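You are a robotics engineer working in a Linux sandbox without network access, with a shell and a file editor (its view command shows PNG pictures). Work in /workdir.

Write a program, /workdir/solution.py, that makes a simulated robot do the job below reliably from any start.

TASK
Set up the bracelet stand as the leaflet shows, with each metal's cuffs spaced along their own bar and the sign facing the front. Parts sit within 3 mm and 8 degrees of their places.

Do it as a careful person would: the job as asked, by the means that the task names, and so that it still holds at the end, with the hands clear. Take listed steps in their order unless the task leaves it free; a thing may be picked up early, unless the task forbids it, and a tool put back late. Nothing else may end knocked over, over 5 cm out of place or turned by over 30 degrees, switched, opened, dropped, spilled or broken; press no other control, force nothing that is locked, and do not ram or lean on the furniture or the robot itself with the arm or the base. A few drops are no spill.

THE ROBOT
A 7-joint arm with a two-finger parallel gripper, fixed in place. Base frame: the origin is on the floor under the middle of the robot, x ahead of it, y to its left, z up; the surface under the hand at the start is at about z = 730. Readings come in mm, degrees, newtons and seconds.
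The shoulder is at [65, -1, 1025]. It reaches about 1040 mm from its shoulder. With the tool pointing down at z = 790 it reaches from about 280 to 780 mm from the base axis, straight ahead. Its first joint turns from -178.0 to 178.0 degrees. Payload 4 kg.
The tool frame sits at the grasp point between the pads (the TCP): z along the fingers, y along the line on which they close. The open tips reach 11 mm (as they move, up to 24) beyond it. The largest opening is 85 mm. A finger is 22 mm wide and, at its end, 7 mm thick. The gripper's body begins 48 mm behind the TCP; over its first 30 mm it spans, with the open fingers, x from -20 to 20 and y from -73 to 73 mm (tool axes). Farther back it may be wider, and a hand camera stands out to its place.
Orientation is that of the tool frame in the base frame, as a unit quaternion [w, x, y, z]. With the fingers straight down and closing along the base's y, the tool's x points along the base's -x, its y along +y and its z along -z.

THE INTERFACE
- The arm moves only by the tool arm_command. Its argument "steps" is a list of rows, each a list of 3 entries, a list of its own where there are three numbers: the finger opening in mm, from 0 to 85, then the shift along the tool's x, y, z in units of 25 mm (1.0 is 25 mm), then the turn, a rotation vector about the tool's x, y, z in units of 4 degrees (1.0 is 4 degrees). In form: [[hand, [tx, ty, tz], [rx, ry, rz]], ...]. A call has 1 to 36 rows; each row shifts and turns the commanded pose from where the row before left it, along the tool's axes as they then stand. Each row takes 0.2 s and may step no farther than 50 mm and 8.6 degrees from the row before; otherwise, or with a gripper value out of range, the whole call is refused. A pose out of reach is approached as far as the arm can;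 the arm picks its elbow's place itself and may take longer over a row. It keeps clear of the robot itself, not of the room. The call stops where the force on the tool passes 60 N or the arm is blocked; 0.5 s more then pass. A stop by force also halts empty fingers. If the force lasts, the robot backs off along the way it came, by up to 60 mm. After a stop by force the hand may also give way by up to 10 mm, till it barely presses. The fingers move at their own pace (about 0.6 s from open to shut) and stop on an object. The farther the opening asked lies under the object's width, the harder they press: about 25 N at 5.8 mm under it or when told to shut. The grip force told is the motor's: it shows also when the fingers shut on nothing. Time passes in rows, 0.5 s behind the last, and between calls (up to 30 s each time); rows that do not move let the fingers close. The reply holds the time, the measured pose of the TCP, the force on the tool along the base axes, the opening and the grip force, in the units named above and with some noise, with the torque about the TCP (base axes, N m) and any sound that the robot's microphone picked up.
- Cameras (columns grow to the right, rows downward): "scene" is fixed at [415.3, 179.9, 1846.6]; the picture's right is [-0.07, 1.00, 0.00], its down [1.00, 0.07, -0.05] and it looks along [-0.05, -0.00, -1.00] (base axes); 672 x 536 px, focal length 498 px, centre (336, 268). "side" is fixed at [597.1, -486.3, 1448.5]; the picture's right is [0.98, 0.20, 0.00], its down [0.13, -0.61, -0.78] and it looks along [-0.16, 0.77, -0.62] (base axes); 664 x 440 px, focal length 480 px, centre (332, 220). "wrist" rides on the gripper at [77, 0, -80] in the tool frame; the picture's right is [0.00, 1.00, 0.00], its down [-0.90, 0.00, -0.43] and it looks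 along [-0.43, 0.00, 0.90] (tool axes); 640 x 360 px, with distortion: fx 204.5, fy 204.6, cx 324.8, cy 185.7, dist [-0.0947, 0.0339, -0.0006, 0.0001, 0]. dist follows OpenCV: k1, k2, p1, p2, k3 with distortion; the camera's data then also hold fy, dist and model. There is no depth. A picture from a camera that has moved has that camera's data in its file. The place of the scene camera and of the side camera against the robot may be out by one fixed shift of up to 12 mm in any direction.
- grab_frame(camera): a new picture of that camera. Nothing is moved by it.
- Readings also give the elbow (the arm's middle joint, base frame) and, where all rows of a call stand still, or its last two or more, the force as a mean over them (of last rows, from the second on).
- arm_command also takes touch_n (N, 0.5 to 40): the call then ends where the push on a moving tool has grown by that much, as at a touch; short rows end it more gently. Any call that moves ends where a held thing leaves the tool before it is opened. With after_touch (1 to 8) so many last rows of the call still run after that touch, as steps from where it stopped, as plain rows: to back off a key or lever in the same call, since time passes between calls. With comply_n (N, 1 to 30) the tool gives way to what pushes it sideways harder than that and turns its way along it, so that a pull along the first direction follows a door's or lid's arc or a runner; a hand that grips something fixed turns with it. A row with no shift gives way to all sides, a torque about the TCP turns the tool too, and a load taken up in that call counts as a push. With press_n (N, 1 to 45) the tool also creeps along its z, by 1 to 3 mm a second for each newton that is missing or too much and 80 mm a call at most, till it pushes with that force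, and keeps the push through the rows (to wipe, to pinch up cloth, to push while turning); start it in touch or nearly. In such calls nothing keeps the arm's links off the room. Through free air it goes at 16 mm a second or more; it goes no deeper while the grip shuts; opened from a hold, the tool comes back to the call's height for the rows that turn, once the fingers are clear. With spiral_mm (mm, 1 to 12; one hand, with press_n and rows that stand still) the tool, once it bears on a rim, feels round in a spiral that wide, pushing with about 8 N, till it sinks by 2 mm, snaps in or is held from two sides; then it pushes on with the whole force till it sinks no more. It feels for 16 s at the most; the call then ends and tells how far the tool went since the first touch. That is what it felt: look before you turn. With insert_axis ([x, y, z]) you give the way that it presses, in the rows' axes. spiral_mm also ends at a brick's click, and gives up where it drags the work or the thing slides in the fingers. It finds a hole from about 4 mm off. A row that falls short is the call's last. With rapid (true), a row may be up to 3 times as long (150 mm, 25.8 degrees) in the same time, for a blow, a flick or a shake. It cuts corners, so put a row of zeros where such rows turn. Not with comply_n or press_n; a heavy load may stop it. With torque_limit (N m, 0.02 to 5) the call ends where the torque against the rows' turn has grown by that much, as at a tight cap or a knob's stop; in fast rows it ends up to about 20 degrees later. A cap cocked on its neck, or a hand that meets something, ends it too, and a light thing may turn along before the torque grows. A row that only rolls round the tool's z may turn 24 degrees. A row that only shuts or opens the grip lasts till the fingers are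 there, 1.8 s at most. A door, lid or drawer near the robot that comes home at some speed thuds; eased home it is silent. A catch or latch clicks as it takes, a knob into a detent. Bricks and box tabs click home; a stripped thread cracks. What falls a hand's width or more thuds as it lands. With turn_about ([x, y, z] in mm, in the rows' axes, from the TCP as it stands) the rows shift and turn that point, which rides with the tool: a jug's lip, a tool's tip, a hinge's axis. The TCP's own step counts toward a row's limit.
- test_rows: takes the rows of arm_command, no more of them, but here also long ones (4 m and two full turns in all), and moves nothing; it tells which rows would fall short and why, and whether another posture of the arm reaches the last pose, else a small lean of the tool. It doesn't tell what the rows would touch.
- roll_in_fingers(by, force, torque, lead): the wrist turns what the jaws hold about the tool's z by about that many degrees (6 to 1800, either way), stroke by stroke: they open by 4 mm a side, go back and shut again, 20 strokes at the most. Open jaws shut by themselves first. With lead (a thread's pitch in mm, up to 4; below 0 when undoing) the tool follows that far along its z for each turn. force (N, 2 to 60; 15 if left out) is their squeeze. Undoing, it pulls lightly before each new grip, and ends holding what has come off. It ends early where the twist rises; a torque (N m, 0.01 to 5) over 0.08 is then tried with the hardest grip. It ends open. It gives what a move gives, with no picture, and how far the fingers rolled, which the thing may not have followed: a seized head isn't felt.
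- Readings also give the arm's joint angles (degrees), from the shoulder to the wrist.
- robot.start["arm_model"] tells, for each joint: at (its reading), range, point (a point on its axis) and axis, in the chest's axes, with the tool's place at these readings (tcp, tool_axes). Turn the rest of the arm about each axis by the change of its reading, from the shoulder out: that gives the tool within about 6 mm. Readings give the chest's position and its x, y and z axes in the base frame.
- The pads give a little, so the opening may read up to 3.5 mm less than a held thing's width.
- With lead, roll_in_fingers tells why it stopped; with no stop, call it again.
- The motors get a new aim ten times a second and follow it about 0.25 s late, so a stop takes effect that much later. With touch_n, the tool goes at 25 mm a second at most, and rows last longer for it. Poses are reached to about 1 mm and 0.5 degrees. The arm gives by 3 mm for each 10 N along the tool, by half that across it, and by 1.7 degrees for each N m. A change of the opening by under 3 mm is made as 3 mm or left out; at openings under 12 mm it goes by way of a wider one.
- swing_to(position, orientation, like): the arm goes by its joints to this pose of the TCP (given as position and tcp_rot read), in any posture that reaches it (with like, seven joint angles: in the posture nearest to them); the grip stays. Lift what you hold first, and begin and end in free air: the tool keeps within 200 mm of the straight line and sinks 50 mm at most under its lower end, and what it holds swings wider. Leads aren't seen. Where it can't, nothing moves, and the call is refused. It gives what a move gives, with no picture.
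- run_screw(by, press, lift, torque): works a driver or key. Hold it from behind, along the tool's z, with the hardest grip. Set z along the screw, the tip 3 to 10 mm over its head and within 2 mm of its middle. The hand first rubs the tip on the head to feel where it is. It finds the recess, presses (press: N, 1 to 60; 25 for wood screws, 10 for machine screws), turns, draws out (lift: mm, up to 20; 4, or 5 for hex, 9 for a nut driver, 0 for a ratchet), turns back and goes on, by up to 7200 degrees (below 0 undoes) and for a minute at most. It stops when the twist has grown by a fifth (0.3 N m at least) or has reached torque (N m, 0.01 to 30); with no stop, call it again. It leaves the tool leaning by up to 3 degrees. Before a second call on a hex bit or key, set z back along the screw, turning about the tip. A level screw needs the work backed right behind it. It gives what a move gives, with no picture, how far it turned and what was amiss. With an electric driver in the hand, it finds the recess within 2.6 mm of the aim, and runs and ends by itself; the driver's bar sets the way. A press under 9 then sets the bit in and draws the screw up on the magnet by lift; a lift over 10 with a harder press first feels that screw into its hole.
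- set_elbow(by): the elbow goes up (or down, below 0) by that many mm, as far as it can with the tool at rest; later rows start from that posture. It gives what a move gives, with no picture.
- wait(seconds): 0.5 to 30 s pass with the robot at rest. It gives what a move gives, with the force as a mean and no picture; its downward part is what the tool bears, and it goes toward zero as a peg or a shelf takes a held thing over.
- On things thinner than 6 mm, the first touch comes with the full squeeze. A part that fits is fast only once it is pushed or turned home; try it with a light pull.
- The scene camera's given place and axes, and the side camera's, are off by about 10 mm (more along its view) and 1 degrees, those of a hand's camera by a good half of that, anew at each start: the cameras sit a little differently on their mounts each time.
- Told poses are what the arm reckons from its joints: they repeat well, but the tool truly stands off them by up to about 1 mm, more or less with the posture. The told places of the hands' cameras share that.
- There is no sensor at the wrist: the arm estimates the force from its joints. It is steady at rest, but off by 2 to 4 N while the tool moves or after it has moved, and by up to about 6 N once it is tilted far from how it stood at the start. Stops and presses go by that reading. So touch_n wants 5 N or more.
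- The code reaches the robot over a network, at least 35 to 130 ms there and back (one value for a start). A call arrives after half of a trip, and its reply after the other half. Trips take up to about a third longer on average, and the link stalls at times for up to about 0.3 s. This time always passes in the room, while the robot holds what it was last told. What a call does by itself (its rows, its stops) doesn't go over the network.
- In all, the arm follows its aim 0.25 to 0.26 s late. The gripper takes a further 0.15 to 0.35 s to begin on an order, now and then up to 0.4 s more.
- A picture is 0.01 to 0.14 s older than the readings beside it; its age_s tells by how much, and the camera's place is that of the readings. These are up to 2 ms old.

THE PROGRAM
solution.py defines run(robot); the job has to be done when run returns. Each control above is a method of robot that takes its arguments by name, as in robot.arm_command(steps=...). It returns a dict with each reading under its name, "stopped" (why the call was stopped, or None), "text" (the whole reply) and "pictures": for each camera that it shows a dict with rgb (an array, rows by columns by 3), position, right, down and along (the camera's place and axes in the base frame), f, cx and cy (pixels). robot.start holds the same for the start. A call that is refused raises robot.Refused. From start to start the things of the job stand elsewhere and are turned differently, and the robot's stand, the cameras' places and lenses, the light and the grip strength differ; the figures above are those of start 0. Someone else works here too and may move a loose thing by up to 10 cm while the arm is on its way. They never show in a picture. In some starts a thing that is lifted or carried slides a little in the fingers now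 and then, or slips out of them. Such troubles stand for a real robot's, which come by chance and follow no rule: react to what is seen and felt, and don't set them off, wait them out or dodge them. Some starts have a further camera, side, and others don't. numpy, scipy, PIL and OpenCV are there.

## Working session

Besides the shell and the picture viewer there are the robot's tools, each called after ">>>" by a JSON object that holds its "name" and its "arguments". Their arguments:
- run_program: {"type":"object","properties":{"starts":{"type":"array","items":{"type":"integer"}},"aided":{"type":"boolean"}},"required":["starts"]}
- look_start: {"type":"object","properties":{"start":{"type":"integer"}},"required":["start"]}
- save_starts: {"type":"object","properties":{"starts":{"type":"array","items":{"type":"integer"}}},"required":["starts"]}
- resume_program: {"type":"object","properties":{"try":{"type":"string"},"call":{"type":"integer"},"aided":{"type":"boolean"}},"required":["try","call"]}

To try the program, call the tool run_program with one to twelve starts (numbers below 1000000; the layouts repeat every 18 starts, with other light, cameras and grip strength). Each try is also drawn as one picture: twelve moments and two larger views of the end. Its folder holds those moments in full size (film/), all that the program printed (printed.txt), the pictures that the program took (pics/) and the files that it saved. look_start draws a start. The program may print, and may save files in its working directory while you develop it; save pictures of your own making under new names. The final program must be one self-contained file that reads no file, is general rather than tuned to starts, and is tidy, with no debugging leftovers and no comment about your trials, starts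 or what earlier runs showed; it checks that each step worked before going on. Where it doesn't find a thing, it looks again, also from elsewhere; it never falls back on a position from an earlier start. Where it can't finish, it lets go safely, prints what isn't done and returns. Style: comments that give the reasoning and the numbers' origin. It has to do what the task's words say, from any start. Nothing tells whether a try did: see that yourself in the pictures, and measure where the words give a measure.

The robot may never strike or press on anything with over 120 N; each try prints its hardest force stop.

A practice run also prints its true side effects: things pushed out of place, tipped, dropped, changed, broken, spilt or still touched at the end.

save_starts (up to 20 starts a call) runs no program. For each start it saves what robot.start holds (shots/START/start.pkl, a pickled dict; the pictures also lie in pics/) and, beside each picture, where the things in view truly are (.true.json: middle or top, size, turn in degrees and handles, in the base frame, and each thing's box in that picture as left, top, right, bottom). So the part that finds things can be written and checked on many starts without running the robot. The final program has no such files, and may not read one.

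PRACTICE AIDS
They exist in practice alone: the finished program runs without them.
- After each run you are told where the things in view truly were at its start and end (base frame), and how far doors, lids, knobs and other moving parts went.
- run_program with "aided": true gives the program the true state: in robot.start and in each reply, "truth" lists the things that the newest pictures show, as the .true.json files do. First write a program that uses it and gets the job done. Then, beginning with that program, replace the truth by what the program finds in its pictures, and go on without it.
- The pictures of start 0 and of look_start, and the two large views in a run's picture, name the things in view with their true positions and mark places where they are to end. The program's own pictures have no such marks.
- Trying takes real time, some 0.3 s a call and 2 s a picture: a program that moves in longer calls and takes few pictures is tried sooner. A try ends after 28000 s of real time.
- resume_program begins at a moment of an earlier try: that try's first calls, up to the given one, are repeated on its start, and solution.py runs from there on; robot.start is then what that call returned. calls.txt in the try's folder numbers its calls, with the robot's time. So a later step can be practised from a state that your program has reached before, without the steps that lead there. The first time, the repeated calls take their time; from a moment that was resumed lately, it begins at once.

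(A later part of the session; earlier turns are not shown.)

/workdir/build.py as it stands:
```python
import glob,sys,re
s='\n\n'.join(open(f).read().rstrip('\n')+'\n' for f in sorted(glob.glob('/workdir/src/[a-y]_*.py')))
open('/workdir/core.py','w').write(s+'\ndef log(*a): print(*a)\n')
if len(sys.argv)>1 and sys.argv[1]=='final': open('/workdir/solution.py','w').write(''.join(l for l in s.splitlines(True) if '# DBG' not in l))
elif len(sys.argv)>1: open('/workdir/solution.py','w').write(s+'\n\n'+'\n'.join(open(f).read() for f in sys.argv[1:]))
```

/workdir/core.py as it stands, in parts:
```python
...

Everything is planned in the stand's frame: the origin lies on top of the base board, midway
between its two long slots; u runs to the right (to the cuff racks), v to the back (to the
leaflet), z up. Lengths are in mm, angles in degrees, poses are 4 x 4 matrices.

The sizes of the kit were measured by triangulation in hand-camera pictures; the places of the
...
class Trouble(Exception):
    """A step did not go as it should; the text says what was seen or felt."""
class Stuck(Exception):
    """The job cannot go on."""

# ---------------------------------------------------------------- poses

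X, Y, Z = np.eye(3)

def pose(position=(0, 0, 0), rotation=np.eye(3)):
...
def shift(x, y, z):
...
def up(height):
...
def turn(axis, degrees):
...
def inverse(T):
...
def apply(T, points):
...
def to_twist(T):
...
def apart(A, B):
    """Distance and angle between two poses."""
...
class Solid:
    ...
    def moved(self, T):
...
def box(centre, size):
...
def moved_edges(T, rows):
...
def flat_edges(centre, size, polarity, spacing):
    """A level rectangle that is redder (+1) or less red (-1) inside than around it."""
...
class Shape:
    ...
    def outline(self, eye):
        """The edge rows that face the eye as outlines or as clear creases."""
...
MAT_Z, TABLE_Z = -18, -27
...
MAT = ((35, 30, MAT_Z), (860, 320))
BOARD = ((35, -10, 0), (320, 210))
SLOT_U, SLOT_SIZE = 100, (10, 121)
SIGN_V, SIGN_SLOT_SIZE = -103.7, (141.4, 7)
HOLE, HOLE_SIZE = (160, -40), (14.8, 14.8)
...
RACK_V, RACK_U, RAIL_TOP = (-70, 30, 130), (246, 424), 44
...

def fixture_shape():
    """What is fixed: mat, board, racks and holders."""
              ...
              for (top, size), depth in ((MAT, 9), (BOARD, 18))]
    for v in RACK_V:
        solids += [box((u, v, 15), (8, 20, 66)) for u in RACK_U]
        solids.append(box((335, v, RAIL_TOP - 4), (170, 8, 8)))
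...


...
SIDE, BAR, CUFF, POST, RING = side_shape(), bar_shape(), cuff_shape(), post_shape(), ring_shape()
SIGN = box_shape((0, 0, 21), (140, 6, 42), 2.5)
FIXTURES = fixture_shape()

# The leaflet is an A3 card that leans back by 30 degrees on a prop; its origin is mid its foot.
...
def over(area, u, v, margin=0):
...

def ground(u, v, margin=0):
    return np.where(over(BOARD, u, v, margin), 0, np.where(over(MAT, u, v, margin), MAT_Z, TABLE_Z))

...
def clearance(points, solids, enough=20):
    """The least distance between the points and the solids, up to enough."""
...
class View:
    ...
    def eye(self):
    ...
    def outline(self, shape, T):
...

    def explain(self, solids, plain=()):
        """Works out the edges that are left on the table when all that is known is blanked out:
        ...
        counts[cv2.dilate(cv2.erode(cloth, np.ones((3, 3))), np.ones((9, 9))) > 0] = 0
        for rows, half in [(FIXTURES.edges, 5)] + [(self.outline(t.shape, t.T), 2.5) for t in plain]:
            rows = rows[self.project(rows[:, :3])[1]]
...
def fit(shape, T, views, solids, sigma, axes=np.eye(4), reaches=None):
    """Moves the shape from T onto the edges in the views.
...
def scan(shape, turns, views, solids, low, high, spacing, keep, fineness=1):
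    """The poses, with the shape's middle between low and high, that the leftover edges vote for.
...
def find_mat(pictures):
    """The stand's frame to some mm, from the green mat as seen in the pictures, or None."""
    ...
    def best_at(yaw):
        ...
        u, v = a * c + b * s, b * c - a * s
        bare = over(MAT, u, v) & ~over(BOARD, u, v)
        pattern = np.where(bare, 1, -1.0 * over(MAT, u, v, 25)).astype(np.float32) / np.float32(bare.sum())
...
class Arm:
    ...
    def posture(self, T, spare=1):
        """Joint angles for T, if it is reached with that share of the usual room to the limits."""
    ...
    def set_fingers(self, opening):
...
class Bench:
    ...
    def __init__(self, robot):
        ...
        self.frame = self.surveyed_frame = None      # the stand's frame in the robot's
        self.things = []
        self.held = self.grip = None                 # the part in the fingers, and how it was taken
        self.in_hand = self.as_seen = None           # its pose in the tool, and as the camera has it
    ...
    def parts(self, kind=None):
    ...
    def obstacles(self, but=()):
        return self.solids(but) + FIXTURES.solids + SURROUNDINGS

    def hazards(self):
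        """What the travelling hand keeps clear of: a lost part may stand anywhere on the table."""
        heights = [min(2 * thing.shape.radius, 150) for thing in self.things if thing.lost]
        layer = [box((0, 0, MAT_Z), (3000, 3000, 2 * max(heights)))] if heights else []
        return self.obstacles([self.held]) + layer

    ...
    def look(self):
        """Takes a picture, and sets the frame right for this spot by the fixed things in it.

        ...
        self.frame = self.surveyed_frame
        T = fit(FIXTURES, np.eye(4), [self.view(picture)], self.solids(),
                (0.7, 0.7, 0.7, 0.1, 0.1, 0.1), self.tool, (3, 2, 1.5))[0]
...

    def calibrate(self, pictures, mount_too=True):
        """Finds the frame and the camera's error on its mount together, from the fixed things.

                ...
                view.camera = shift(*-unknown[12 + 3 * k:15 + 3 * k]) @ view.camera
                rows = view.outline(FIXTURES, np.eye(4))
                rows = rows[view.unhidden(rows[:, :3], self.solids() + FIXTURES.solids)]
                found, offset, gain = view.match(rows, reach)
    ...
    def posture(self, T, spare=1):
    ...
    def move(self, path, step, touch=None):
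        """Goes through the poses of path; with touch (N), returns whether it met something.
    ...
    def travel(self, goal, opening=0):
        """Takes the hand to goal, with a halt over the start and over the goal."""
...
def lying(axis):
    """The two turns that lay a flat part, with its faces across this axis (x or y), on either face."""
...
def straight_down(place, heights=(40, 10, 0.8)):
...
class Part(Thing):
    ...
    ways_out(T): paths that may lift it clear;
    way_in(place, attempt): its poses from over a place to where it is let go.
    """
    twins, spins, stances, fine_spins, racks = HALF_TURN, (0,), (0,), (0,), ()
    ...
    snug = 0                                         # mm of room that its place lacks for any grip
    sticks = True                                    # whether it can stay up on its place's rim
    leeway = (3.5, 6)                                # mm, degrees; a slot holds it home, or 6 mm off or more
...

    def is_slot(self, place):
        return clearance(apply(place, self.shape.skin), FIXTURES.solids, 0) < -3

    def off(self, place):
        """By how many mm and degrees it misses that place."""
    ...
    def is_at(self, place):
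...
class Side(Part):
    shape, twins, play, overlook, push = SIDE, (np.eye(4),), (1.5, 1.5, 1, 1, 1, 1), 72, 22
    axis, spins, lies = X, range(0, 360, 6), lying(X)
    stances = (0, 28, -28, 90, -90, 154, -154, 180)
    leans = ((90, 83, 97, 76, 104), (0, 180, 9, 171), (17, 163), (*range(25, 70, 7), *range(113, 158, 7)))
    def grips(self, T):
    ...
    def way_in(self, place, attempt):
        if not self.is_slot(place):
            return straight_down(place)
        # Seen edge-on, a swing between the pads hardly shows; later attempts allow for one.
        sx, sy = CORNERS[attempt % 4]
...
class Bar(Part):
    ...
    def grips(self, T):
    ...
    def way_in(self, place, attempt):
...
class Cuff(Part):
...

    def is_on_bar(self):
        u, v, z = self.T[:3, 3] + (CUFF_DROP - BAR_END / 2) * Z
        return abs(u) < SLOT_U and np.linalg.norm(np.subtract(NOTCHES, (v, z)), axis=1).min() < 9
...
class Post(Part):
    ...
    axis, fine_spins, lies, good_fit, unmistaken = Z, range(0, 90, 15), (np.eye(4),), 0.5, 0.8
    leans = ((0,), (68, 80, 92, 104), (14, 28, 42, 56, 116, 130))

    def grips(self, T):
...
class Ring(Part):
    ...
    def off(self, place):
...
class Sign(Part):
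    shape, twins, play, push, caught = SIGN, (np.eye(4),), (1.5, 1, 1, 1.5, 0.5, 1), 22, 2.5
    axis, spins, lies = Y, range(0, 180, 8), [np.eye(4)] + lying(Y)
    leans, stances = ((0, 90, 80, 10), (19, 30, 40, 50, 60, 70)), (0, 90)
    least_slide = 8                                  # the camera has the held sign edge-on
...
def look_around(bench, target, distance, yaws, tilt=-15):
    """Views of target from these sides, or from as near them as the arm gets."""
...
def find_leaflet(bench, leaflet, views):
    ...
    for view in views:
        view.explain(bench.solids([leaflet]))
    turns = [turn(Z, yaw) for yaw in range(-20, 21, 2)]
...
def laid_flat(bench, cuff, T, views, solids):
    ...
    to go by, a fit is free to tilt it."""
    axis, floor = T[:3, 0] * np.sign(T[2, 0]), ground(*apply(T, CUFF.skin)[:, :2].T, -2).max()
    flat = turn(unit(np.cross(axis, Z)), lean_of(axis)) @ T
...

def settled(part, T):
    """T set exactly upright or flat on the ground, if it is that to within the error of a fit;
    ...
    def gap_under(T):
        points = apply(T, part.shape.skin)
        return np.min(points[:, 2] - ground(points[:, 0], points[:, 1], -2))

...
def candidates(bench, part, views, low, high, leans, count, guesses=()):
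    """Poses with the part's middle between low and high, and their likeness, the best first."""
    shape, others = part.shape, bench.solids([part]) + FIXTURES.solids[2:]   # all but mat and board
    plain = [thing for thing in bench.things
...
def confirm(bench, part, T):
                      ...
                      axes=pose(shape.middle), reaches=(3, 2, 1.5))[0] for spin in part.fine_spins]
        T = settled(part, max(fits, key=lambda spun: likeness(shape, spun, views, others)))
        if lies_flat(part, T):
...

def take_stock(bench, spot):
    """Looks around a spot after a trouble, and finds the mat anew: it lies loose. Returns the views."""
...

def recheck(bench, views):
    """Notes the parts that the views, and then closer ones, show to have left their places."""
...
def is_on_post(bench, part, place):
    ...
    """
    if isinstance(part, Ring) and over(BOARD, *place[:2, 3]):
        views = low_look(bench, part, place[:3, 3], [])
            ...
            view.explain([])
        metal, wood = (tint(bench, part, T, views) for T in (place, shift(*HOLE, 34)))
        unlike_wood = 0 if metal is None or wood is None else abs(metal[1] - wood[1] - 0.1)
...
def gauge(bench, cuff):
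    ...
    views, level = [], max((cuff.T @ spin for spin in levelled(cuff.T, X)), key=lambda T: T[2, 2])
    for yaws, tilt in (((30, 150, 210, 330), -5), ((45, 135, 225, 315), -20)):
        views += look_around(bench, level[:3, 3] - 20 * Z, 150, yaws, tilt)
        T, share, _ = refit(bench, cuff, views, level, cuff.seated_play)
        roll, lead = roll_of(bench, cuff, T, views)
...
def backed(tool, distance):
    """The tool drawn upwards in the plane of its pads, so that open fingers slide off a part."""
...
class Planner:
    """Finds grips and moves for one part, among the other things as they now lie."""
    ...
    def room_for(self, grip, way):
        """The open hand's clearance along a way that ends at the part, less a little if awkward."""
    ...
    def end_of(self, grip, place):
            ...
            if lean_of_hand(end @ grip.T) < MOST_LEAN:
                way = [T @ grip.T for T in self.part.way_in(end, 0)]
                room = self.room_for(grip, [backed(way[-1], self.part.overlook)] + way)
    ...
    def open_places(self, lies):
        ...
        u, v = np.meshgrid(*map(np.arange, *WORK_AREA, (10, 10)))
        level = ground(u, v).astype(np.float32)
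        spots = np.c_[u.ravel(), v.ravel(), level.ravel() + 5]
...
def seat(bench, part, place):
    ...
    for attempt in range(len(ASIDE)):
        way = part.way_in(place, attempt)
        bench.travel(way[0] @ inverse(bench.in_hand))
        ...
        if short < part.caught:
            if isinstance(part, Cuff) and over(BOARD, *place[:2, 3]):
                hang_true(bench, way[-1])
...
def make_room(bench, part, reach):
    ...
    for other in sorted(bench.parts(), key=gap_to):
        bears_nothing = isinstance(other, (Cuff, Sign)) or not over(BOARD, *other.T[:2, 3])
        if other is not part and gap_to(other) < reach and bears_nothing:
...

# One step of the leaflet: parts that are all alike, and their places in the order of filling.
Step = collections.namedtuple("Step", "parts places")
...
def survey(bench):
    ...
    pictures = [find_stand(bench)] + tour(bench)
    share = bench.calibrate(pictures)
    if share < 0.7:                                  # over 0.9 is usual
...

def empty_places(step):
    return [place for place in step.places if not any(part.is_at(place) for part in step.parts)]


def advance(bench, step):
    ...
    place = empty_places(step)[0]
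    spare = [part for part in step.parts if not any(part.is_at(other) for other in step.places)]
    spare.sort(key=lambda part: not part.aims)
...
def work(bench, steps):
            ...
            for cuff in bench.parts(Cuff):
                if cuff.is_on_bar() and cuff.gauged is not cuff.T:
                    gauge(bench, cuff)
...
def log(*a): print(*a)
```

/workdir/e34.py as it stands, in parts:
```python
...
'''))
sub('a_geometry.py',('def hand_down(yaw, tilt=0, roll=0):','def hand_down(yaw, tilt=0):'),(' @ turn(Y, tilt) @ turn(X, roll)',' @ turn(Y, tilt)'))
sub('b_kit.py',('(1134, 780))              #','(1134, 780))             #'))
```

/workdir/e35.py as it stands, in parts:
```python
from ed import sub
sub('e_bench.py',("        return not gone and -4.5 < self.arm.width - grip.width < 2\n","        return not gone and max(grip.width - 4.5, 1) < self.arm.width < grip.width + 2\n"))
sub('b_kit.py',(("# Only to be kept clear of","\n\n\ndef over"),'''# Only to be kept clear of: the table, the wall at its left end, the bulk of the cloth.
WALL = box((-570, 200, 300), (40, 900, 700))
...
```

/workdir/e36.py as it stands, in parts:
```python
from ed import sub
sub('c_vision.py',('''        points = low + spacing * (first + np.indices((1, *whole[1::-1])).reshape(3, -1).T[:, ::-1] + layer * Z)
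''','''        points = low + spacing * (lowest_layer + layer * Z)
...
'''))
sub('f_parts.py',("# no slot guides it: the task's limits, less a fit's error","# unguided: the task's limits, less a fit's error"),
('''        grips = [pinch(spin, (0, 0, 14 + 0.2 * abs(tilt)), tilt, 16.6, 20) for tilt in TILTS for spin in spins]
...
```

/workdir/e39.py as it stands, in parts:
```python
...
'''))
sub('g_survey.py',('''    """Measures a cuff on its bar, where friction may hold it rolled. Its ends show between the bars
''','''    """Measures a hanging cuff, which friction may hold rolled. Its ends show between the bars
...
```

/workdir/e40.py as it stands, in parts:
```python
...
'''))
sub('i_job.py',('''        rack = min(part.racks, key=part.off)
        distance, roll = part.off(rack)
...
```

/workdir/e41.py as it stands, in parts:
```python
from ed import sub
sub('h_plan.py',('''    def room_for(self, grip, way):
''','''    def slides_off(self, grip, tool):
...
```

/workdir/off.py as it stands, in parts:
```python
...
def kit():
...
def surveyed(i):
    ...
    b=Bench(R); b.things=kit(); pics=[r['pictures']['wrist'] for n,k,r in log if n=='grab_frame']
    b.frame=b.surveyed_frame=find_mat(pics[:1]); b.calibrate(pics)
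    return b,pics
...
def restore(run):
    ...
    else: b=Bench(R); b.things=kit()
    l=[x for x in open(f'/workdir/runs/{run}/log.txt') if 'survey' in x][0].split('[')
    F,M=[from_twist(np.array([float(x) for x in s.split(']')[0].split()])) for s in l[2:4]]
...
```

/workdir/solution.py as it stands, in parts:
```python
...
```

```bash
cd /workdir && cat > e42.py <<'E'
from ed import sub
sub('a_geometry.py',
("""Everything is planned in the stand's frame: the origin lies on top of the base board, midway
between its two long slots; u runs to the right (to the cuff racks), v to the back (to the
leaflet), z up. Lengths are in mm, angles in degrees, poses are 4 x 4 matrices.
""","""Everything is planned in the stand's frame, which goes with the mat: the origin lies on top of the
base board as that comes in the kit, midway between its two long slots; u runs to the right (to the
cuff racks), v to the back (to the leaflet), z up. Lengths are in mm, angles in degrees, poses are
4 x 4 matrices.
"""))
sub('b_kit.py',
(("def fixture_shape():","    for v in RACK_V:\n"),'''def board_shape():
    edges = [flat_edges(*BOARD, 1, 5), flat_edges((0, SIGN_V, 0), SIGN_SLOT_SIZE, -1, 3),
             flat_edges((*HOLE, 0), HOLE_SIZE, -1, 2)]
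    edges += [flat_edges((s * SLOT_U, 0, 0), SLOT_SIZE, -1, 3) for s in (-1, 1)]
    return Shape(edges, [box(BOARD[0] + MAT_Z / 2 * Z, (*BOARD[1], -MAT_Z))])


def mat_shape():
    """The mat, with the racks and holders that are fixed on it."""
    edges, solids = [flat_edges(*MAT, -1, 10)], [box(MAT[0] - 4.5 * Z, (*MAT[1], 9))]
'''),
("FIXTURES = fixture_shape()\n","BASE_BOARD, KIT_MAT = board_shape(), mat_shape()\nHOLDERS = KIT_MAT.solids[1:]\n"),
(("def ground(u, v, margin=0):","\n\n# ------"),'''class Ground(Shape):
    """What the parts stand on: the mat, and the base board, which lies loose on it at that pose."""

    def __init__(self, board=np.eye(4)):
        super().__init__([KIT_MAT.edges, moved_edges(board, BASE_BOARD.edges)],
                         KIT_MAT.solids + [s.moved(board) for s in BASE_BOARD.solids])
        self.board = board

    def on_board(self, u, v, margin=0):
        (cos, sin), u, v = self.board[:2, 0], u - self.board[0, 3], v - self.board[1, 3]
        return over(BOARD, cos * u + sin * v, cos * v - sin * u, margin)

    def height(self, u, v, margin=0):
        return np.where(self.on_board(u, v, margin), 0, np.where(over(MAT, u, v, margin), MAT_Z, TABLE_Z))
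'''))
sub('c_vision.py',
("def explain(self, solids, plain=()):","def explain(self, ground, solids, plain=()):"),
("[(FIXTURES.edges, 5)]","[(ground.edges, 5)]"))
sub('e_bench.py',
("        self.things = []\n","        self.things, self.ground, self.board_lost = [], Ground(), False\n"),
("self.solids(but) + FIXTURES.solids","self.solids(but) + self.ground.solids"),
("""for thing in self.things if thing.lost]
""","""for thing in self.things if thing.lost]
        heights += [160] * self.board_lost           # the finished stand's height
"""),
("fit(FIXTURES, np.eye(4)","fit(self.ground, np.eye(4)"),
("by the fixed things in it","by the mat and board in it"),
("def calibrate(self, pictures, mount_too=True):","def calibrate(self, pictures, shape, mount_too=False):"),
("together, from the fixed things.","together, from a shape at its origin."),
("view.outline(FIXTURES, np.eye(4))","view.outline(shape, np.eye(4))"),
("self.solids() + FIXTURES.solids)]","self.solids() + self.ground.solids)]"))
sub('f_parts.py',
("    way_in(place, attempt): its poses from over a place to where it is let go.\n",
 "    way_in(place, attempt): as way_to, with the board where it lies in the kit.\n"),
("    sticks = True  ","    has_tenon = False                                # if so, way_in serves for slots alone\n    sticks = True  "),
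(("    def is_slot(self, place):","    def off(self, place):"),'''    def way_to(self, place, ground, attempt=0):
        """Its poses from over a place to where it is let go."""
        if self.has_tenon and clearance(apply(place, self.shape.skin), ground.solids, 0) > -3:
            return straight_down(place)
        support = ground.board if ground.on_board(*place[:2, 3]) else np.eye(4)
        return [support @ T for T in self.way_in(inverse(support) @ place, attempt)]

'''),
("        if not self.is_slot(place):\n            return straight_down(place)\n",""),
("    axis, spins, lies = X, range(0, 360, 6), lying(X)\n","    axis, spins, lies, has_tenon = X, range(0, 360, 6), lying(X), True\n"),
("    leans = ((0,), (68, 80, 92, 104), (14, 28, 42, 56, 116, 130))\n","    leans, has_tenon = ((0,), (68, 80, 92, 104), (14, 28, 42, 56, 116, 130)), True\n"),
("    axis, spins, lies = Y, range(0, 180, 8), [np.eye(4)] + lying(Y)\n","    axis, spins, lies, has_tenon = Y, range(0, 180, 8), [np.eye(4)] + lying(Y), True\n"),
("""    def is_on_bar(self):
        u, v, z = self.T[:3, 3] + (""","""    def is_on_bar(self, ground):
        u, v, z = apply(inverse(ground.board), self.T[:3, 3]) + ("""))
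sub('g_survey.py',
("FIXTURES.solids[2:]   # all but mat and board","HOLDERS"),
("FIXTURES.solids[2:]","HOLDERS"),
("FIXTURES.solids","bench.ground.solids"),
("view.explain(","view.explain(bench.ground, "),
("ground(*apply(T, CUFF.skin)","bench.ground.height(*apply(T, CUFF.skin)"),
("def settled(part, T):","def settled(bench, part, T):"),
("settled(part, max(","settled(bench, part, max("),
("points[:, 2] - ground(points","points[:, 2] - bench.ground.height(points"),
("over(BOARD, *place[:2, 3])","bench.ground.on_board(*place[:2, 3])"),
("shift(*HOLE, 34)","shift(*place[:2, 3], 34)"),
("""    for yaws, tilt in (((30, 150, 210, 330), -5), ((45, 135, 225, 315), -20)):
        views += look_around(bench, level[:3, 3] - 20 * Z, 150, yaws, tilt)
""","""    for yaws, tilt in (((30, 150, 210, 330), -5), ((45, 135, 225, 315), -20)):
        views += look_around(bench, level[:3, 3] - 20 * Z, 150, to_twist(bench.ground.board)[5] + yaws, tilt)
"""),
(("def take_stock(bench, spot):","def recheck("),'''def refind_mat(bench, pictures, shape):
    """Sets the frame anew by that shape or, if it does not fit, by the mat alone. Returns the views."""
    before = bench.surveyed_frame
    share = bench.calibrate(pictures, shape)
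    if share < 0.6:
        bench.surveyed_frame = find_mat(pictures)
        if bench.surveyed_frame is None or bench.calibrate(pictures, KIT_MAT) < 0.5:
            bench.frame = bench.surveyed_frame = before
            if bench.calibrate(pictures, KIT_MAT) < 0.5:
                bench.frame = bench.surveyed_frame = before
                raise Stuck("the mat is not where it was")
    log('  stock', round(share, 2), to_twist(inverse(before) @ bench.frame))  # DBG
    for thing in bench.things:
        if thing.T is not None and bench.ground.height(*thing.T[:2, 3]) == TABLE_Z:
            thing.T = inverse(bench.frame) @ before @ thing.T
    return [bench.view(picture) for picture in pictures]


def board_has_moved(bench, views):
    """Whether the views show enough of the board's edges, and show them off where they should be."""
    T, share, seen = fit(BASE_BOARD, bench.ground.board, views, bench.solids() + HOLDERS, (2, 2, 0.01, 0.01, 0.01, 1))
    log('  board', to_twist(inverse(bench.ground.board) @ T)[[0, 1, 5]], round(share, 2), seen)  # DBG
    return seen > 40 and (share < 0.5 or np.any(np.greater(apart(T, bench.ground.board), (1.5, 0.6))))


def find_board(bench):
    """Finds the board anew, and moves what stands on it along: a part that swings out of the
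    fingers on its way can drag it over the mat."""
    before, load = bench.ground.board, [part for part in bench.parts() if bench.ground.on_board(*part.T[:2, 3])]
    middle = apply(before, BASE_BOARD.middle)
    views = refind_mat(bench, [view.picture for view in look_around(bench, middle, 330, (0, 90, 180, 270))], KIT_MAT)
    others = bench.solids(load) + HOLDERS
    stand = Shape([BASE_BOARD.edges],
                  BASE_BOARD.solids + [s.moved(inverse(before)) for part in load for s in part.solids()])
    for view in views:
        view.explain(KIT_MAT, others)
    turns = [pose(rotation=before[:3, :3]) @ turn(Z, yaw) for yaw in range(-40, 41, 2)]
    fits = [fit(stand, shift(0, 0, -T[2, 3]) @ T, views, others, (9, 9, 0.01, 0.001, 0.001, 3))
            for T in scan(stand, turns, views, [], middle - (150, 150, 0), middle + (150, 150, 0), 4.5, 4)]
    T, share, _ = max(fits, key=lambda result: result[1])
    log('  find board', to_twist(T), [round(f[1], 2) for f in fits])  # DBG
    if share < 0.55:
        raise Stuck("the base board is not where it was")
    for part in bench.parts():
        part.T, part.stood_at, *part.aims = (
            T @ inverse(before) @ old if bench.ground.on_board(*old[:2, 3]) else old
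            for old in (part.T, part.stood_at, *part.aims))
    bench.ground, bench.board_lost = Ground(T), False


def take_stock(bench, spot):
    """Looks around a spot after a trouble, and makes sure of mat and board. Returns the views."""
    pictures = [view.picture for view in look_around(bench, (*spot[:2], 0), 300, (0, 90, 180, 270))]
    if bench.board_lost or board_has_moved(bench, refind_mat(bench, pictures, bench.ground)):
        bench.board_lost = True
        find_board(bench)
    return [bench.view(picture) for picture in pictures]


'''))
sub('h_plan.py',
("self.part.way_in(end, 0)","self.part.way_to(end, self.bench.ground)"),
("FIXTURES.solids[2:]","HOLDERS"),
("level = ground(u, v)","level = self.bench.ground.height(u, v)"),
("~over(BOARD, u, v)","~self.bench.ground.on_board(u, v)"))
sub('i_job.py',
("part.way_in(place, attempt)","part.way_to(place, bench.ground, attempt)"),
("isinstance(part, Cuff) and over(BOARD, *place[:2, 3])","isinstance(part, Cuff) and bench.ground.on_board(*place[:2, 3])"),
("not over(BOARD, *other.T[:2, 3])","not bench.ground.on_board(*other.T[:2, 3])"),
("cuff.is_on_bar()","cuff.is_on_bar(bench.ground)"),
("bench.calibrate(pictures)","bench.calibrate(pictures, bench.ground, mount_too=True)"),
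("and their places in the order of filling.","and their places on the board in the order of filling."),
("""def empty_places(step):
    return [place for place in step.places if not any(part.is_at(place) for part in step.parts)]
""","""def places_of(bench, step):
    return [bench.ground.board @ place for place in step.places]


def empty_places(bench, step):
    return [place for place in places_of(bench, step) if not any(part.is_at(place) for part in step.parts)]
"""),
("empty_places(step)","empty_places(bench, step)"),
("for other in step.places)","for other in places_of(bench, step))"),
("""    missing = [step.parts[0].name for step in steps for _ in empty_places(bench, step)] if steps else ["all parts"]
    print("Not in place: " + ", ".join(missing) + "." if missing else "The stand is set up.")""",
"""    missing = ", ".join(step.parts[0].name for step in steps for _ in empty_places(bench, step))
    print("The stand is set up." if steps and not missing else f"Not in place: {missing or 'all parts'}.")"""))
E
python3 e42.py && python3 build.py dbg.py x_run.py && sed -i 's/b.calibrate(pics)/b.calibrate(pics,b.ground,True)/' off.py && cat > t91.py <<'E'
# board check in the pictures before seating, and in take_stock views, of good runs
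from off import *
import core,re
core.log=lambda *a:None
res=[]
for run in sorted(glob.glob('runs/04[16]_start*')):
    run=run[5:]; L=open(f'runs/{run}/log.txt').read().split('\n')
    name=None
    for i,l in enumerate(L):
        if ' plan ' in l: name=l.split()[2:4]; tgt=[float(x) for x in l[l.rindex('[')+1:-1].split()]
        if '  seat ' in l:
            j=max(j for j in range(i) if 'in hand' in L[j]); k=int(L[j][1:].split(']')[0])
            b,lg,at=snap(run,k); v=at(k)
            if not b.ground.on_board(*tgt[:2]): continue
            T,share,seen=fit(BASE_BOARD,np.eye(4),[v],b.solids()+HOLDERS,(2,2,.01,.01,.01,1))
            res.append((name[0] if name[1] not in('cuff','ring') else name[1],run,k,*apart(T,np.eye(4)),share,seen))
for n in sorted({r[0] for r in res}):
    a=np.array([r[3:] for r in res if r[0]==n]); print(n,len(a),'max',a.max(0),'min',a.min(0),'med',np.median(a,0))
E
OMP_NUM_THREADS=1 python3 t91.py
```

```text
bar 58 max [  2.3    0.46   1.   276.  ] min [ 0.    0.    0.47 90.  ] med [  0.12   0.03   0.84 210.5 ]
cuff 171 max [  2.75   0.62   0.89 279.  ] min [ 0.02  0.    0.22 58.  ] med [  0.26   0.04   0.73 152.  ]
post 21 max [  0.8    0.14   0.99 161.  ] min [  0.04   0.02   0.69 102.  ] med [  0.2    0.06   0.89 138.  ]
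ring 38 max [  8.27   0.58   0.92 266.  ] min [ 0.01  0.    0.41 91.  ] med [  0.11   0.06   0.79 131.5 ]
side 41 max [  0.22   0.08   0.97 404.  ] min [  0.03   0.     0.69 148.  ] med [  0.11   0.01   0.88 286.  ]
sign 22 max [  0.9    0.27   0.95 140.  ] min [ 0.05  0.01  0.49 73.  ] med [  0.28   0.05   0.66 112.5 ]
```

```bash
cd /workdir && cat > t92.py <<'E'
# board check in take_stock views of earlier runs, and with a falsely assumed board pose
from off import *
import core,re,os
core.log=lambda *a:None
rng=np.random.default_rng(0)
for run in sorted(glob.glob('runs/04[016]_start*')+glob.glob('runs/03[79]_start*')):
    if not os.path.exists(run+'/snaps.pkl'): continue
    run=run[5:]; L=open(f'runs/{run}/log.txt').read().split('\n')
    for l in [l for l in L if '  stock' in l][:2]:
        k=int(l[1:].split(']')[0]); b,lg,at=snap(run,k)
        pics=[r['pictures']['wrist'] for n,a,r in lg[:k+1] if n=='grab_frame'][-4:]
        b.frame=b.surveyed_frame; views=[b.view(p) for p in pics]; F=b.frame
        T,share,seen=fit(BASE_BOARD,np.eye(4),views,b.solids()+HOLDERS,(2,2,.01,.01,.01,1))
        sm=b.calibrate(pics,KIT_MAT); d=to_twist(inverse(F)@b.frame)
        out=[]
        for S in (shift(3,0,0),shift(0,3,0),shift(40,0,0),shift(0,-30,0)):
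            b.surveyed_frame=F; b.ground=Ground(S); s0=b.calibrate(pics,b.ground)
            T2,s2,_=fit(BASE_BOARD,S,[b.view(p) for p in pics],b.solids()+HOLDERS,(2,2,.01,.01,.01,1)); out.append(np.round([s0,apart(T2,S)[0],s2,apart(F,b.frame)[0]],2))
        b.ground=Ground()
        print(run,k,np.array(apart(T,np.eye(4))),round(share,2),seen,'mat',round(sm,2),d[[0,1,2,5]],*out)
E
OMP_NUM_THREADS=1 python3 t92.py
```

```text
037_start126 178 [0.08 0.01] 0.76 505 mat 0.94 [-0.   -0.22  0.06 -0.02] [0.87 0.08 0.93 2.67] [0.78 1.78 0.76 1.08] [0.9  0.66 0.74 0.12] [0.72 5.1  0.57 0.3 ]
037_start127 121 [0.64 0.17] 0.72 866 mat 0.89 [ 0.29  0.16 -0.08 -0.  ] [0.81 0.56 0.77 2.66] [0.71 1.04 0.71 2.56] [0.71 2.68 0.45 0.29] [0.58 2.59 0.3  0.04]
037_start127 228 [0.24 0.06] 0.85 823 mat 0.92 [ 0.06  0.5   0.11 -0.07] [0.83 1.43 0.85 1.65] [0.83 1.07 0.86 2.07] [0.65 2.31 0.33 0.21] [0.65 8.37 0.35 0.26]
039_start128 525 [0.22 0.02] 0.59 565 mat 0.92 [-0.5   0.18 -0.14 -0.04] [0.79 1.42 0.71 1.31] [0.73 2.65 0.58 0.44] [0.62 1.2  0.31 0.43] [0.65 3.56 0.22 0.15]
039_start132 28 [0.18 0.01] 0.93 1477 mat 0.91 [ 0.11 -0.54 -0.33  0.05] [0.89 0.04 0.93 3.27] [0.87 0.3  0.94 2.94] [ 0.49  0.13  0.41 10.13] [0.59 8.9  0.52 1.13]
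039_start135 31 [0.25 0.01] 0.92 1489 mat 0.79 [-0.23 -0.44 -0.67  0.04] [0.9  0.24 0.94 3.2 ] [0.87 0.2  0.95 3.2 ] [0.52 0.28 0.43 9.96] [0.56 9.98 0.53 0.51]
039_start135 531 [0.07 0.04] 0.72 424 mat 0.91 [-0.14  0.08 -0.11 -0.02] [0.86 1.41 0.89 1.36] [0.74 3.35 0.73 0.28] [0.72 2.55 0.43 0.09] [0.72 4.27 0.35 0.09]
039_start136 115 [0.46 0.05] 0.72 976 mat 0.91 [ 0.3   0.49 -0.11 -0.  ] [0.8  0.43 0.76 2.66] [0.73 1.21 0.71 2.38] [0.69 4.   0.48 0.13] [0.57 5.84 0.36 0.49]
040_start137 418 [0.28 0.07] 0.78 367 mat 0.92 [-0.09  0.15  0.22 -0.02] [0.8  2.26 0.76 0.77] [0.86 3.15 0.78 0.09] [0.71 2.35 0.22 0.29] [0.82 6.12 0.54 0.11]
040_start138 385 [0.29 0.06] 0.59 771 mat 0.92 [ 0.07  0.22 -0.2  -0.03] [0.76 0.74 0.63 2.3 ] [0.69 2.16 0.59 1.03] [0.65 0.46 0.26 0.04] [0.58 1.91 0.2  0.28]
040_start138 602 [0.3  0.04] 0.64 642 mat 0.93 [ 0.05  0.26 -0.21 -0.03] [0.78 0.57 0.7  2.69] [0.68 1.65 0.64 1.64] [0.65 2.48 0.27 0.1 ] [0.6  6.23 0.3  0.22]
040_start139 206 [0.22 0.01] 0.71 872 mat 0.96 [-0.04  0.39 -0.14 -0.06] [0.8  2.74 0.71 0.33] [0.72 1.83 0.71 1.3 ] [0.65 2.2  0.28 0.04] [0.66 2.75 0.27 0.51]
040_start139 280 [0.04 0.03] 0.62 520 mat 0.88 [-0.04  0.31  0.02 -0.02] [0.81 0.22 0.86 2.61] [0.62 2.34 0.63 0.62] [0.72 3.3  0.54 0.17] [0.62 1.18 0.34 0.36]
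040_start140 35 [0.37 0.02] 0.91 1480 mat 0.86 [ 0.26 -0.19 -0.16  0.04] [0.9  0.29 0.92 3.11] [0.86 0.41 0.94 2.96] [ 0.5   0.28  0.4  10.08] [0.57 1.97 0.48 1.04]
040_start140 223 [0.15 0.16] 0.63 691 mat 0.94 [ 0.04  0.08 -0.1   0.  ] [0.82 2.11 0.66 1.07] [0.69 2.17 0.63 0.95] [0.7  4.48 0.37 0.07] [0.64 4.67 0.31 0.31]
041_start144 77 [0.16 0.06] 0.92 1245 mat 0.88 [0.34 0.05 0.   0.01] [0.87 0.11 0.92 3.15] [0.85 1.05 0.93 1.96] [ 0.45  0.26  0.33 10.28] [0.64 6.78 0.63 0.06]
041_start147 27 [0.33 0.01] 0.9 1460 mat 0.82 [ 0.34  0.58 -0.24  0.07] [0.89 0.25 0.91 3.2 ] [0.84 0.22 0.91 3.21] [ 0.47  0.29  0.4  10.23] [0.52 6.74 0.5  1.29]
041_start147 85 [0.03 0.13] 0.92 791 mat 0.92 [ 0.22 -0.09  0.01  0.02] [0.86 0.18 0.92 2.48] [0.88 0.55 0.92 2.45] [0.43 0.29 0.35 9.85] [0.65 0.14 0.55 0.12]
046_start150 340 [0.36 0.06] 0.8 783 mat 0.96 [-0.11  0.43 -0.06 -0.07] [0.82 1.93 0.78 1.1 ] [0.81 0.99 0.8  1.61] [0.66 0.44 0.28 0.18] [0.75 6.58 0.37 0.45]
046_start150 371 [0.21 0.08] 0.79 541 mat 0.92 [-0.06  0.24  0.01 -0.03] [0.81 1.71 0.76 1.36] [0.8  3.12 0.79 0.1 ] [0.69 1.8  0.27 0.21] [0.78 6.62 0.44 0.36]
046_start151 96 [0.33 0.04] 0.91 749 mat 0.91 [-0.13  0.19 -0.14  0.02] [0.86 0.32 0.91 1.63] [0.86 0.24 0.91 2.53] [0.5  9.82 0.44 0.21] [0.59 6.19 0.54 0.2 ]
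046_start152 118 [0.03 0.  ] 0.65 959 mat 0.88 [ 0.18  0.34 -0.31  0.  ] [0.79 0.16 0.79 2.79] [0.66 1.2  0.66 1.87] [0.68 5.74 0.54 0.14] [0.52 5.84 0.26 0.34]
046_start152 715 [0.28 0.03] 0.75 718 mat 0.82 [ 0.03  0.4  -0.2   0.04] [0.86 0.32 0.94 2.41] [0.71 0.83 0.76 2.49] [0.74 0.45 0.61 0.12] [0.48 8.13 0.36 1.31]
046_start153 68 [0.09 0.06] 0.89 1111 mat 0.96 [ 0.67 -0.18 -0.16  0.02] [0.86 0.13 0.88 3.43] [0.84 0.83 0.87 2.33] [ 0.44  0.27  0.33 10.63] [0.64 0.33 0.51 0.24]
046_start154 170 [0.11 0.04] 0.66 509 mat 0.92 [0.29 0.04 0.03 0.01] [0.84 0.38 0.92 2.53] [0.71 1.56 0.67 1.28] [0.89 1.03 0.74 0.31] [0.67 7.22 0.44 0.07]
046_start159 93 [0.08 0.02] 0.87 883 mat 0.88 [-0.09  0.68 -0.49  0.08] [0.84 0.44 0.86 1.47] [0.83 0.53 0.88 2.55] [0.52 9.73 0.45 0.26] [0.62 0.27 0.49 0.44]
046_start159 254 [0.32 0.03] 0.8 540 mat 0.92 [-0.06  0.16  0.06 -0.02] [0.83 2.32 0.79 0.85] [0.83 3.27 0.8  0.06] [0.69 1.7  0.26 0.17] [0.77 9.02 0.36 0.35]
```

```bash
cd /workdir && cat > e43.py <<'E'
from ed import sub
sub('e_bench.py',
("        self.things, self.ground, self.board_lost = [], Ground(), False\n","        self.things, self.ground = [], Ground()\n"),
("        heights += [160] * self.board_lost           # the finished stand's height\n",""))
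sub('g_survey.py',
(("def refind_mat(","def recheck("),'''def follow_mat(bench, pictures):
    """Sets the frame anew by the mat alone."""
    before = bench.surveyed_frame
    if bench.calibrate(pictures, KIT_MAT) < 0.65:    # over 0.8 is usual
        bench.surveyed_frame = find_mat(pictures)
        if bench.surveyed_frame is None or bench.calibrate(pictures, KIT_MAT) < 0.5:
            bench.frame = bench.surveyed_frame = before
            raise Stuck("the mat is not where it was")


def find_board(bench, pictures):
    """The board's pose on the mat, as the pictures show it."""
    follow_mat(bench, pictures)
    views, before = [bench.view(picture) for picture in pictures], bench.ground.board
    load = [part for part in bench.parts() if not part.lost and bench.ground.on_board(*part.T[:2, 3])]
    others, middle = bench.solids(load) + HOLDERS, apply(before, BASE_BOARD.middle)
    stand = Shape([BASE_BOARD.edges], BASE_BOARD.solids)
    stand.solids = BASE_BOARD.solids + [s.moved(inverse(before)) for part in load for s in part.solids()]
    for view in views:
        view.explain(KIT_MAT, others)
    turns = [pose(rotation=before[:3, :3]) @ turn(Z, yaw) for yaw in range(-40, 41, 2)]
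    starts = scan(stand, turns, views, [], middle - (150, 150, 0), middle + (150, 150, 0), 4.5, 4)
    stayed, *moved = (fit(stand, T, views, others, (9, 9, 1e-4, 1e-5, 1e-5, 3)) for T in [before, *starts])
    log('  board', [(*to_twist(f[0])[[0, 1, 5]].round(1).tolist(), round(float(f[1]), 2)) for f in (stayed, *moved)], stayed[2])  # DBG
    return max([stayed] + [result for result in moved if result[1] > stayed[1] + 0.1],
               key=lambda result: result[1])[0]


def move_board(bench, T):
    """Notes that the board lies at T, with all that stood on it."""
    def carried(old):
        on_board = old is not None and bench.ground.on_board(*old[:2, 3])
        return T @ inverse(bench.ground.board) @ old if on_board else old

    for part in bench.parts():
        part.T, part.stood_at, *part.aims = map(carried, (part.T, part.stood_at, *part.aims))
    bench.ground = Ground(T)


def take_stock(bench, spot):
    """Looks around a spot after a trouble, and returns the views. Mat and board are found anew: both
    lie loose, and a part that slides out of the fingers on its way can drag them along."""
    def pictures_of(target, yaws, tilt):
        return [view.picture for view in look_around(bench, (*target[:2], 0), 300, yaws, tilt)]

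    before = bench.surveyed_frame
    pictures = pictures_of(spot, (0, 90, 180, 270), -15)
    pictures += pictures_of(apply(bench.ground.board, BOARD[0]), (90,), 20)          # from straight above
    board = find_board(bench, pictures)
    if np.any(np.greater(apart(board, bench.ground.board), (1.5, 0.6))):             # twice a fit's error
        move_board(bench, board)
        move_board(bench, find_board(bench, pictures_of(apply(board, BOARD[0]), (0, 60, 120, 180), 10)))
    share = bench.calibrate(pictures, bench.ground)
    log('  stock', round(share, 2), to_twist(inverse(before) @ bench.frame), to_twist(bench.ground.board))  # DBG
    if share < 0.55:
        raise Stuck("the base board is not where it was")
    for thing in bench.things:
        if thing.T is not None and bench.ground.height(*thing.T[:2, 3]) == TABLE_Z:
            thing.T = inverse(bench.frame) @ before @ thing.T
    return [bench.view(picture) for picture in pictures]


'''))
E
python3 e43.py && python3 build.py dbg.py x_run.py && cat runs/047_start168/pics/209_wrist.json; cat > t93.py <<'E'
from off import *
import json
def pics(run):
    out=[]
    for f in sorted(glob.glob(f'runs/{run}/pics/*_wrist.json')):
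        d=json.load(open(f)); d['rgb']=cv2.imread(f[:-4]+'png')[...,::-1].copy(); d['dist']=np.array(d['dist']); out.append(d)
    return out
for run,like in (('047_start168','046_start150'),('047_start171','046_start153')):
    L=open(f'runs/{like}/log.txt').read().split('\n'); k=int([l for l in L if 'plan bar' in l and '121' in l][0][1:].split(']')[0])
    b,lg,at=snap(like,k); P=pics(run); b.mount_error=np.eye(4); b.arm.reading=dict(b.arm.reading,gripper_width=85)
    th=b.things; b.things=kit(); b.surveyed_frame=find_mat(P[1:2]); print(b.calibrate(P[1:9],b.ground,True),to_twist(b.frame))
    b.things=[t for t in th if not isinstance(t,(Post,Ring))]
    t=time.time(); T=find_board(b,P[-4:]); print(time.time()-t,to_twist(T)); move_board(b,T); print(to_twist(find_board(b,P[-4:])), b.calibrate(P[-4:],b.ground))
E
OMP_NUM_THREADS=1 python3 t93.py
```

```text
{"position": [437.2, -196.7, 1021.1], "right": [-0.999, -0.0019, 0.0453], "down": [0.017, 0.9101, 0.414], "along": [-0.042, 0.4143, -0.9092], "f": 204.5, "cx": 324.8, "cy": 185.7, "fy": 204.6, "dist": [-0.0947, 0.0339, -0.0006, 0.0001, 0], "model": "radial", "age_s": 0.044}0.9514622258326564 [370.98 -93.21 756.38   0.05  -0.04 -89.94]
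  board [(2.5, -3.9, -1.9, 0.19), (14.3, -93.6, -16.6, 0.12), (12.1, -32.4, 0.1, 0.42), (45.0, -32.2, 0.2, 0.69), (39.5, -94.3, -11.2, 0.15)] 520
1.3420562744140625 [ 45.02 -32.19   0.     0.    -0.     0.22]
  board [(45.1, -32.1, 0.2, 0.69), (45.1, -32.1, 0.2, 0.69), (37.0, -92.9, -7.2, 0.14), (12.3, -32.3, 0.2, 0.43), (24.6, -147.7, -13.1, 0.17)] 421
[ 45.13 -32.09   0.    -0.    -0.     0.22] 0.7864184008762322
0.9502561912894961 [433.86 302.17 756.45   0.05   0.07 -45.04]
  board [(3.3, -6.2, -4.3, 0.35), (44.8, -9.2, -4.3, 0.74), (12.9, -6.9, -4.3, 0.37), (37.7, -20.9, -11.1, 0.32), (5.9, -92.9, -23.5, 0.14)] 449
1.3601019382476807 [44.84 -9.22  0.    0.   -0.   -4.26]
  board [(44.6, -9.0, -4.2, 0.75), (44.6, -9.0, -4.2, 0.75), (12.8, -6.6, -4.2, 0.37), (46.0, 10.6, -4.1, 0.49), (16.4, -39.0, -23.4, 0.14)] 373
[44.59 -8.97 -0.   -0.   -0.   -4.2 ] 0.8080094228504122
```

```bash
cd /workdir && cat > e44.py <<'E'
from ed import sub
sub('g_survey.py',
("""    stand = Shape([BASE_BOARD.edges], BASE_BOARD.solids)
    stand.solids = BASE_BOARD.solids + [s.moved(inverse(before)) for part in load for s in part.solids()]
""","""    stand = Shape([BASE_BOARD.edges],
                  BASE_BOARD.solids + [s.moved(inverse(before)) for part in load for s in part.solids()])
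"""),("scan(stand, turns","scan(BASE_BOARD, turns"))
E
python3 e44.py && python3 build.py dbg.py x_run.py && cat > t92.py <<'E'
from off import *
import core,re,os
for run in sorted(glob.glob('runs/04[016]_start*')+glob.glob('runs/03[279]_start*')):
    if not os.path.exists(run+'/snaps.pkl'): continue
    run=run[5:]; L=open(f'runs/{run}/log.txt').read().split('\n')
    if not any('survey' in l for l in L): continue
    for l in [l for l in L if '  stock' in l][:2]:
        k=int(l[1:].split(']')[0]); b,lg,at=snap(run,k)
        pics=[r['pictures']['wrist'] for n,a,r in lg[:k+1] if n=='grab_frame'][-4:]
        out=[]; core.log=lambda *a:out.append(a)
        T=find_board(b,pics); print(run,k,np.array(apart(T,np.eye(4))),out[0][1][0][3],max([f[3] for f in out[0][1] if np.hypot(*f[:2])>3]+[0]),round(b.calibrate(pics,b.ground),2))
E
OMP_NUM_THREADS=1 python3 t92.py
```

```text
037_start126 178 [0.26 0.02] 0.76 0.43 0.85
037_start127 121 [0.88 0.18] 0.72 0.43 0.82
037_start127 228 [0.74 0.14] 0.86 0.42 0.9
039_start128 525 [0.8  0.04] 0.59 0.38 0.77
039_start132 28 [0.45 0.  ] 0.92 0.55 0.91
039_start135 31 [0.67 0.03] 0.9 0.51 0.93
039_start135 531 [0.3  0.08] 0.72 0.47 0.83
039_start136 115 [0.95 0.03] 0.73 0.43 0.8
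040_start137 418 [0.41 0.08] 0.76 0.35 0.89
040_start138 385 [0.48 0.03] 0.58 0.18 0.8
040_start138 602 [0.52 0.01] 0.63 0.22 0.82
040_start139 206 [0.58 0.05] 0.71 0.33 0.86
040_start139 280 [0.3  0.03] 0.62 0.27 0.73
040_start140 35 [0.49 0.06] 0.91 0.55 0.93
040_start140 223 [0.18 0.16] 0.62 0.24 0.83
041_start144 77 [0.48 0.05] 0.92 0.63 0.92
041_start147 27 [0.94 0.06] 0.9 0.53 0.91
041_start147 85 [0.27 0.15] 0.91 0.54 0.92
046_start150 340 [0.18 0.  ] 0.8 0.39 0.9
046_start150 371 [0.44 0.1 ] 0.78 0.37 0.89
046_start151 96 [0.34 0.03] 0.91 0.54 0.91
046_start152 118 [0.36 0.01] 0.65 0.46 0.74
046_start152 715 [0.64 0.08] 0.75 0.48 0.79
046_start153 68 [0.56 0.06] 0.86 0.49 0.9
046_start154 170 [0.42 0.02] 0.66 0.39 0.8
046_start159 93 [1.13 0.08] 0.87 0.58 0.87
046_start159 254 [0.46 0.05] 0.8 0.34 0.89
```

```bash
cd /workdir && cat > x_push.py <<'E'
# practice only: drags the stand without the program's knowledge
_fetch2=fetch
class P: n=0; when=None
def fetch(bench,part,move):
    if P.when is None:
        rng=np.random.default_rng(int(bench.robot.start['pictures']['wrist']['rgb'].sum())+3)
        P.when=rng.choice([1,3,4,4,8]); P.D=shift(rng.uniform(10,42),rng.uniform(-35,10),0)@turn(Z,rng.uniform(-9,9))
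    if P.n==P.when:
        P.n+=1
        on=[p for p in bench.parts(Bar)+bench.parts(Side) if bench.ground.on_board(*p.T[:2,3])]
        p=min(on,key=lambda p:(not isinstance(p,Bar),p.T[2,3]))
        pl=Planner(bench,p)
        g=next(g for g in p.grips(p.T) if pl.room_for(g,[backed(p.T@g.T,60),p.T@g.T])>1 and bench.posture(P.D@p.T@g.T) is not None)
        at=p.T@g.T; bench.travel(backed(at,70),g.opening); bench.move([at],12); bench.arm.set_fingers(0)
        bench.move([P.D@at],5,touch=20); bench.arm.set_fingers(g.opening); bench.move([up(120)@bench.tool],15)
        log('PUSH',to_twist(P.D),p.name); part.lost=True; raise Trouble('practice push')
    P.n+=1; _fetch2(bench,part,move)
E
python3 build.py dbg.py x_run.py; python3 names.py | grep -v "unused local"; awk 'length>110 && !/# DBG/ {print FILENAME": "FNR}' src/*.py
```

```text
unused globals ['run']
unused methods []
stored never loaded []
```

>>> {"name": "run_program", "arguments": {"starts": [168,171]}}

```text
start 168: the program ran to its end; ended at 1346 s after 638 calls; force stops 0; side effects: display copper1 on the floor; picture: runs/054_start168/film.png
truly, at the start (base frame, mm): stepped side middle [441.0, 284.0, 811.0], turned -90.0 degrees; stepped side middle [441.0, 236.0, 811.0], turned -90.0 degrees; velvet bar middle [431.0, 184.0, 751.0], turned 0.0 degrees; velvet bar middle [431.0, 129.0, 751.0], turned 0.0 degrees; velvet bar middle [431.0, 74.0, 751.0], turned 0.0 degrees; copper cuff middle [401.0, -428.0, 776.0], turned -90.0 degrees; copper cuff middle [301.0, -380.0, 776.0], turned -90.0 degrees; copper cuff middle [501.0, -476.0, 776.0], turned -90.0 degrees; brass cuff middle [301.0, -476.0, 776.0], turned -90.0 degrees; brass cuff middle [401.0, -380.0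, 776.0], turned -90.0 degrees; brass cuff middle [501.0, -428.0, 776.0], turned -90.0 degrees; aluminium cuff middle [501.0, -380.0, 776.0], turned -90.0 degrees; aluminium cuff middle [401.0, -476.0, 776.0], turned -90.0 degrees; aluminium cuff middle [301.0, -428.0, 776.0], turned -90.0 degrees; shop sign middle [269.0, 144.0, 760.0], turned -90.0 degrees; ring post middle [532.0, -329.0, 776.0], turned 55.0 degrees
truly, at the end (base frame, mm): stepped side middle [371.0, 7.0, 816.0], turned -90.0 degrees; stepped side middle [371.0, -193.0, 816.0], turned -90.0 degrees; velvet bar middle [433.0, -93.0, 878.0], turned -90.0 degrees; velvet bar middle [371.0, -93.0, 848.0], turned -90.0 degrees; velvet bar middle [309.0, -92.0, 818.0], turned -90.0 degrees; copper cuff middle [401.0, -428.0, 776.0], turned -90.0 degrees; copper cuff middle [209.0, -678.0, 6.0], turned -31.0 degrees; copper cuff middle [501.0, -476.0, 776.0], turned -90.0 degrees; brass cuff middle [371.0, -38.0, 835.0], turned -89.0 degrees; brass cuff middle [371.0, -92.0, 835.0], turned -88.0 degrees; brass cuff middle [371.0, -147.0, 835.0], turned -89.0 degrees; aluminium cuff middle [433.0, -147.0, 865.0], turned -88.0 degrees; aluminium cuff middle [433.0, -93.0, 865.0], turned -90.0 degrees; aluminium cuff middle [434.0, -38.0, 865.0], turned -90.0 degrees; shop sign middle [269.0, 144.0, 760.0], turned -90.0 degrees; ring post middle [532.0, -329.0, 776.0], turned 55.0 degrees
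Trouble: the bar slipped out of the fingers.
Trouble: the copper cuff slipped out of the fingers.
Stopped: the copper cuff is nowhere to be seen.
Not in place: copper cuff, copper cuff, copper cuff, post, brass ring, silver ring, sign.

start 171: the program ran to its end; ended at 1276 s after 659 calls; force stops 0; side effects: none; picture: runs/054_start171/film.png
truly, at the start (base frame, mm): stepped side middle [217.0, 619.0, 811.0], turned -45.0 degrees; stepped side middle [251.0, 585.0, 811.0], turned -45.0 degrees; velvet bar middle [281.0, 541.0, 751.0], turned 45.0 degrees; velvet bar middle [320.0, 502.0, 751.0], turned 45.0 degrees; velvet bar middle [359.0, 463.0, 751.0], turned 45.0 degrees; copper cuff middle [692.0, 87.0, 776.0], turned -45.0 degrees; copper cuff middle [588.0, 50.0, 776.0], turned -45.0 degrees; copper cuff middle [797.0, 124.0, 776.0], turned -45.0 degrees; brass cuff middle [655.0, -18.0, 776.0], turned -45.0 degrees; brass cuff middle [658.0, 121.0, 776.0], turned -45.0 degrees; brass cuff middle [763.0, 158.0, 776.0], turned -45.0 degrees; aluminium cuff middle [729.0, 192.0, 776.0], turned -45.0 degrees; aluminium cuff middle [726.0, 53.0, 776.0], turned -45.0 degrees; aluminium cuff middle [622.0, 16.0, 776.0], turned -45.0 degrees; shop sign middle [194.0, 398.0, 760.0], turned -45.0 degrees; ring post middle [510.0, 560.0, 767.0], turned 20.0 degrees
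truly, at the end (base frame, mm): stepped side middle [363.0, 373.0, 816.0], turned -45.0 degrees; stepped side middle [505.0, 231.0, 816.0], turned -45.0 degrees; velvet bar middle [478.0, 346.0, 878.0], turned -45.0 degrees; velvet bar middle [434.0, 302.0, 848.0], turned -45.0 degrees; velvet bar middle [389.0, 259.0, 818.0], turned -45.0 degrees; copper cuff middle [390.0, 257.0, 805.0], turned -45.0 degrees; copper cuff middle [350.0, 296.0, 805.0], turned -45.0 degrees; copper cuff middle [428.0, 219.0, 805.0], turned -45.0 degrees; brass cuff middle [395.0, 341.0, 835.0], turned -45.0 degrees; brass cuff middle [433.0, 302.0, 835.0], turned -45.0 degrees; brass cuff middle [472.0, 263.0, 835.0], turned -45.0 degrees; aluminium cuff middle [516.0, 307.0, 865.0], turned -46.0 degrees; aluminium cuff middle [477.0, 347.0, 865.0], turned -45.0 degrees; aluminium cuff middle [439.0, 385.0, 865.0], turned -45.0 degrees; shop sign middle [361.0, 229.0, 765.0], turned -45.0 degrees; ring post middle [519.0, 161.0, 782.0], turned -135.0 degrees
Trouble: the copper cuff slipped out of the fingers.
The stand is set up.
```

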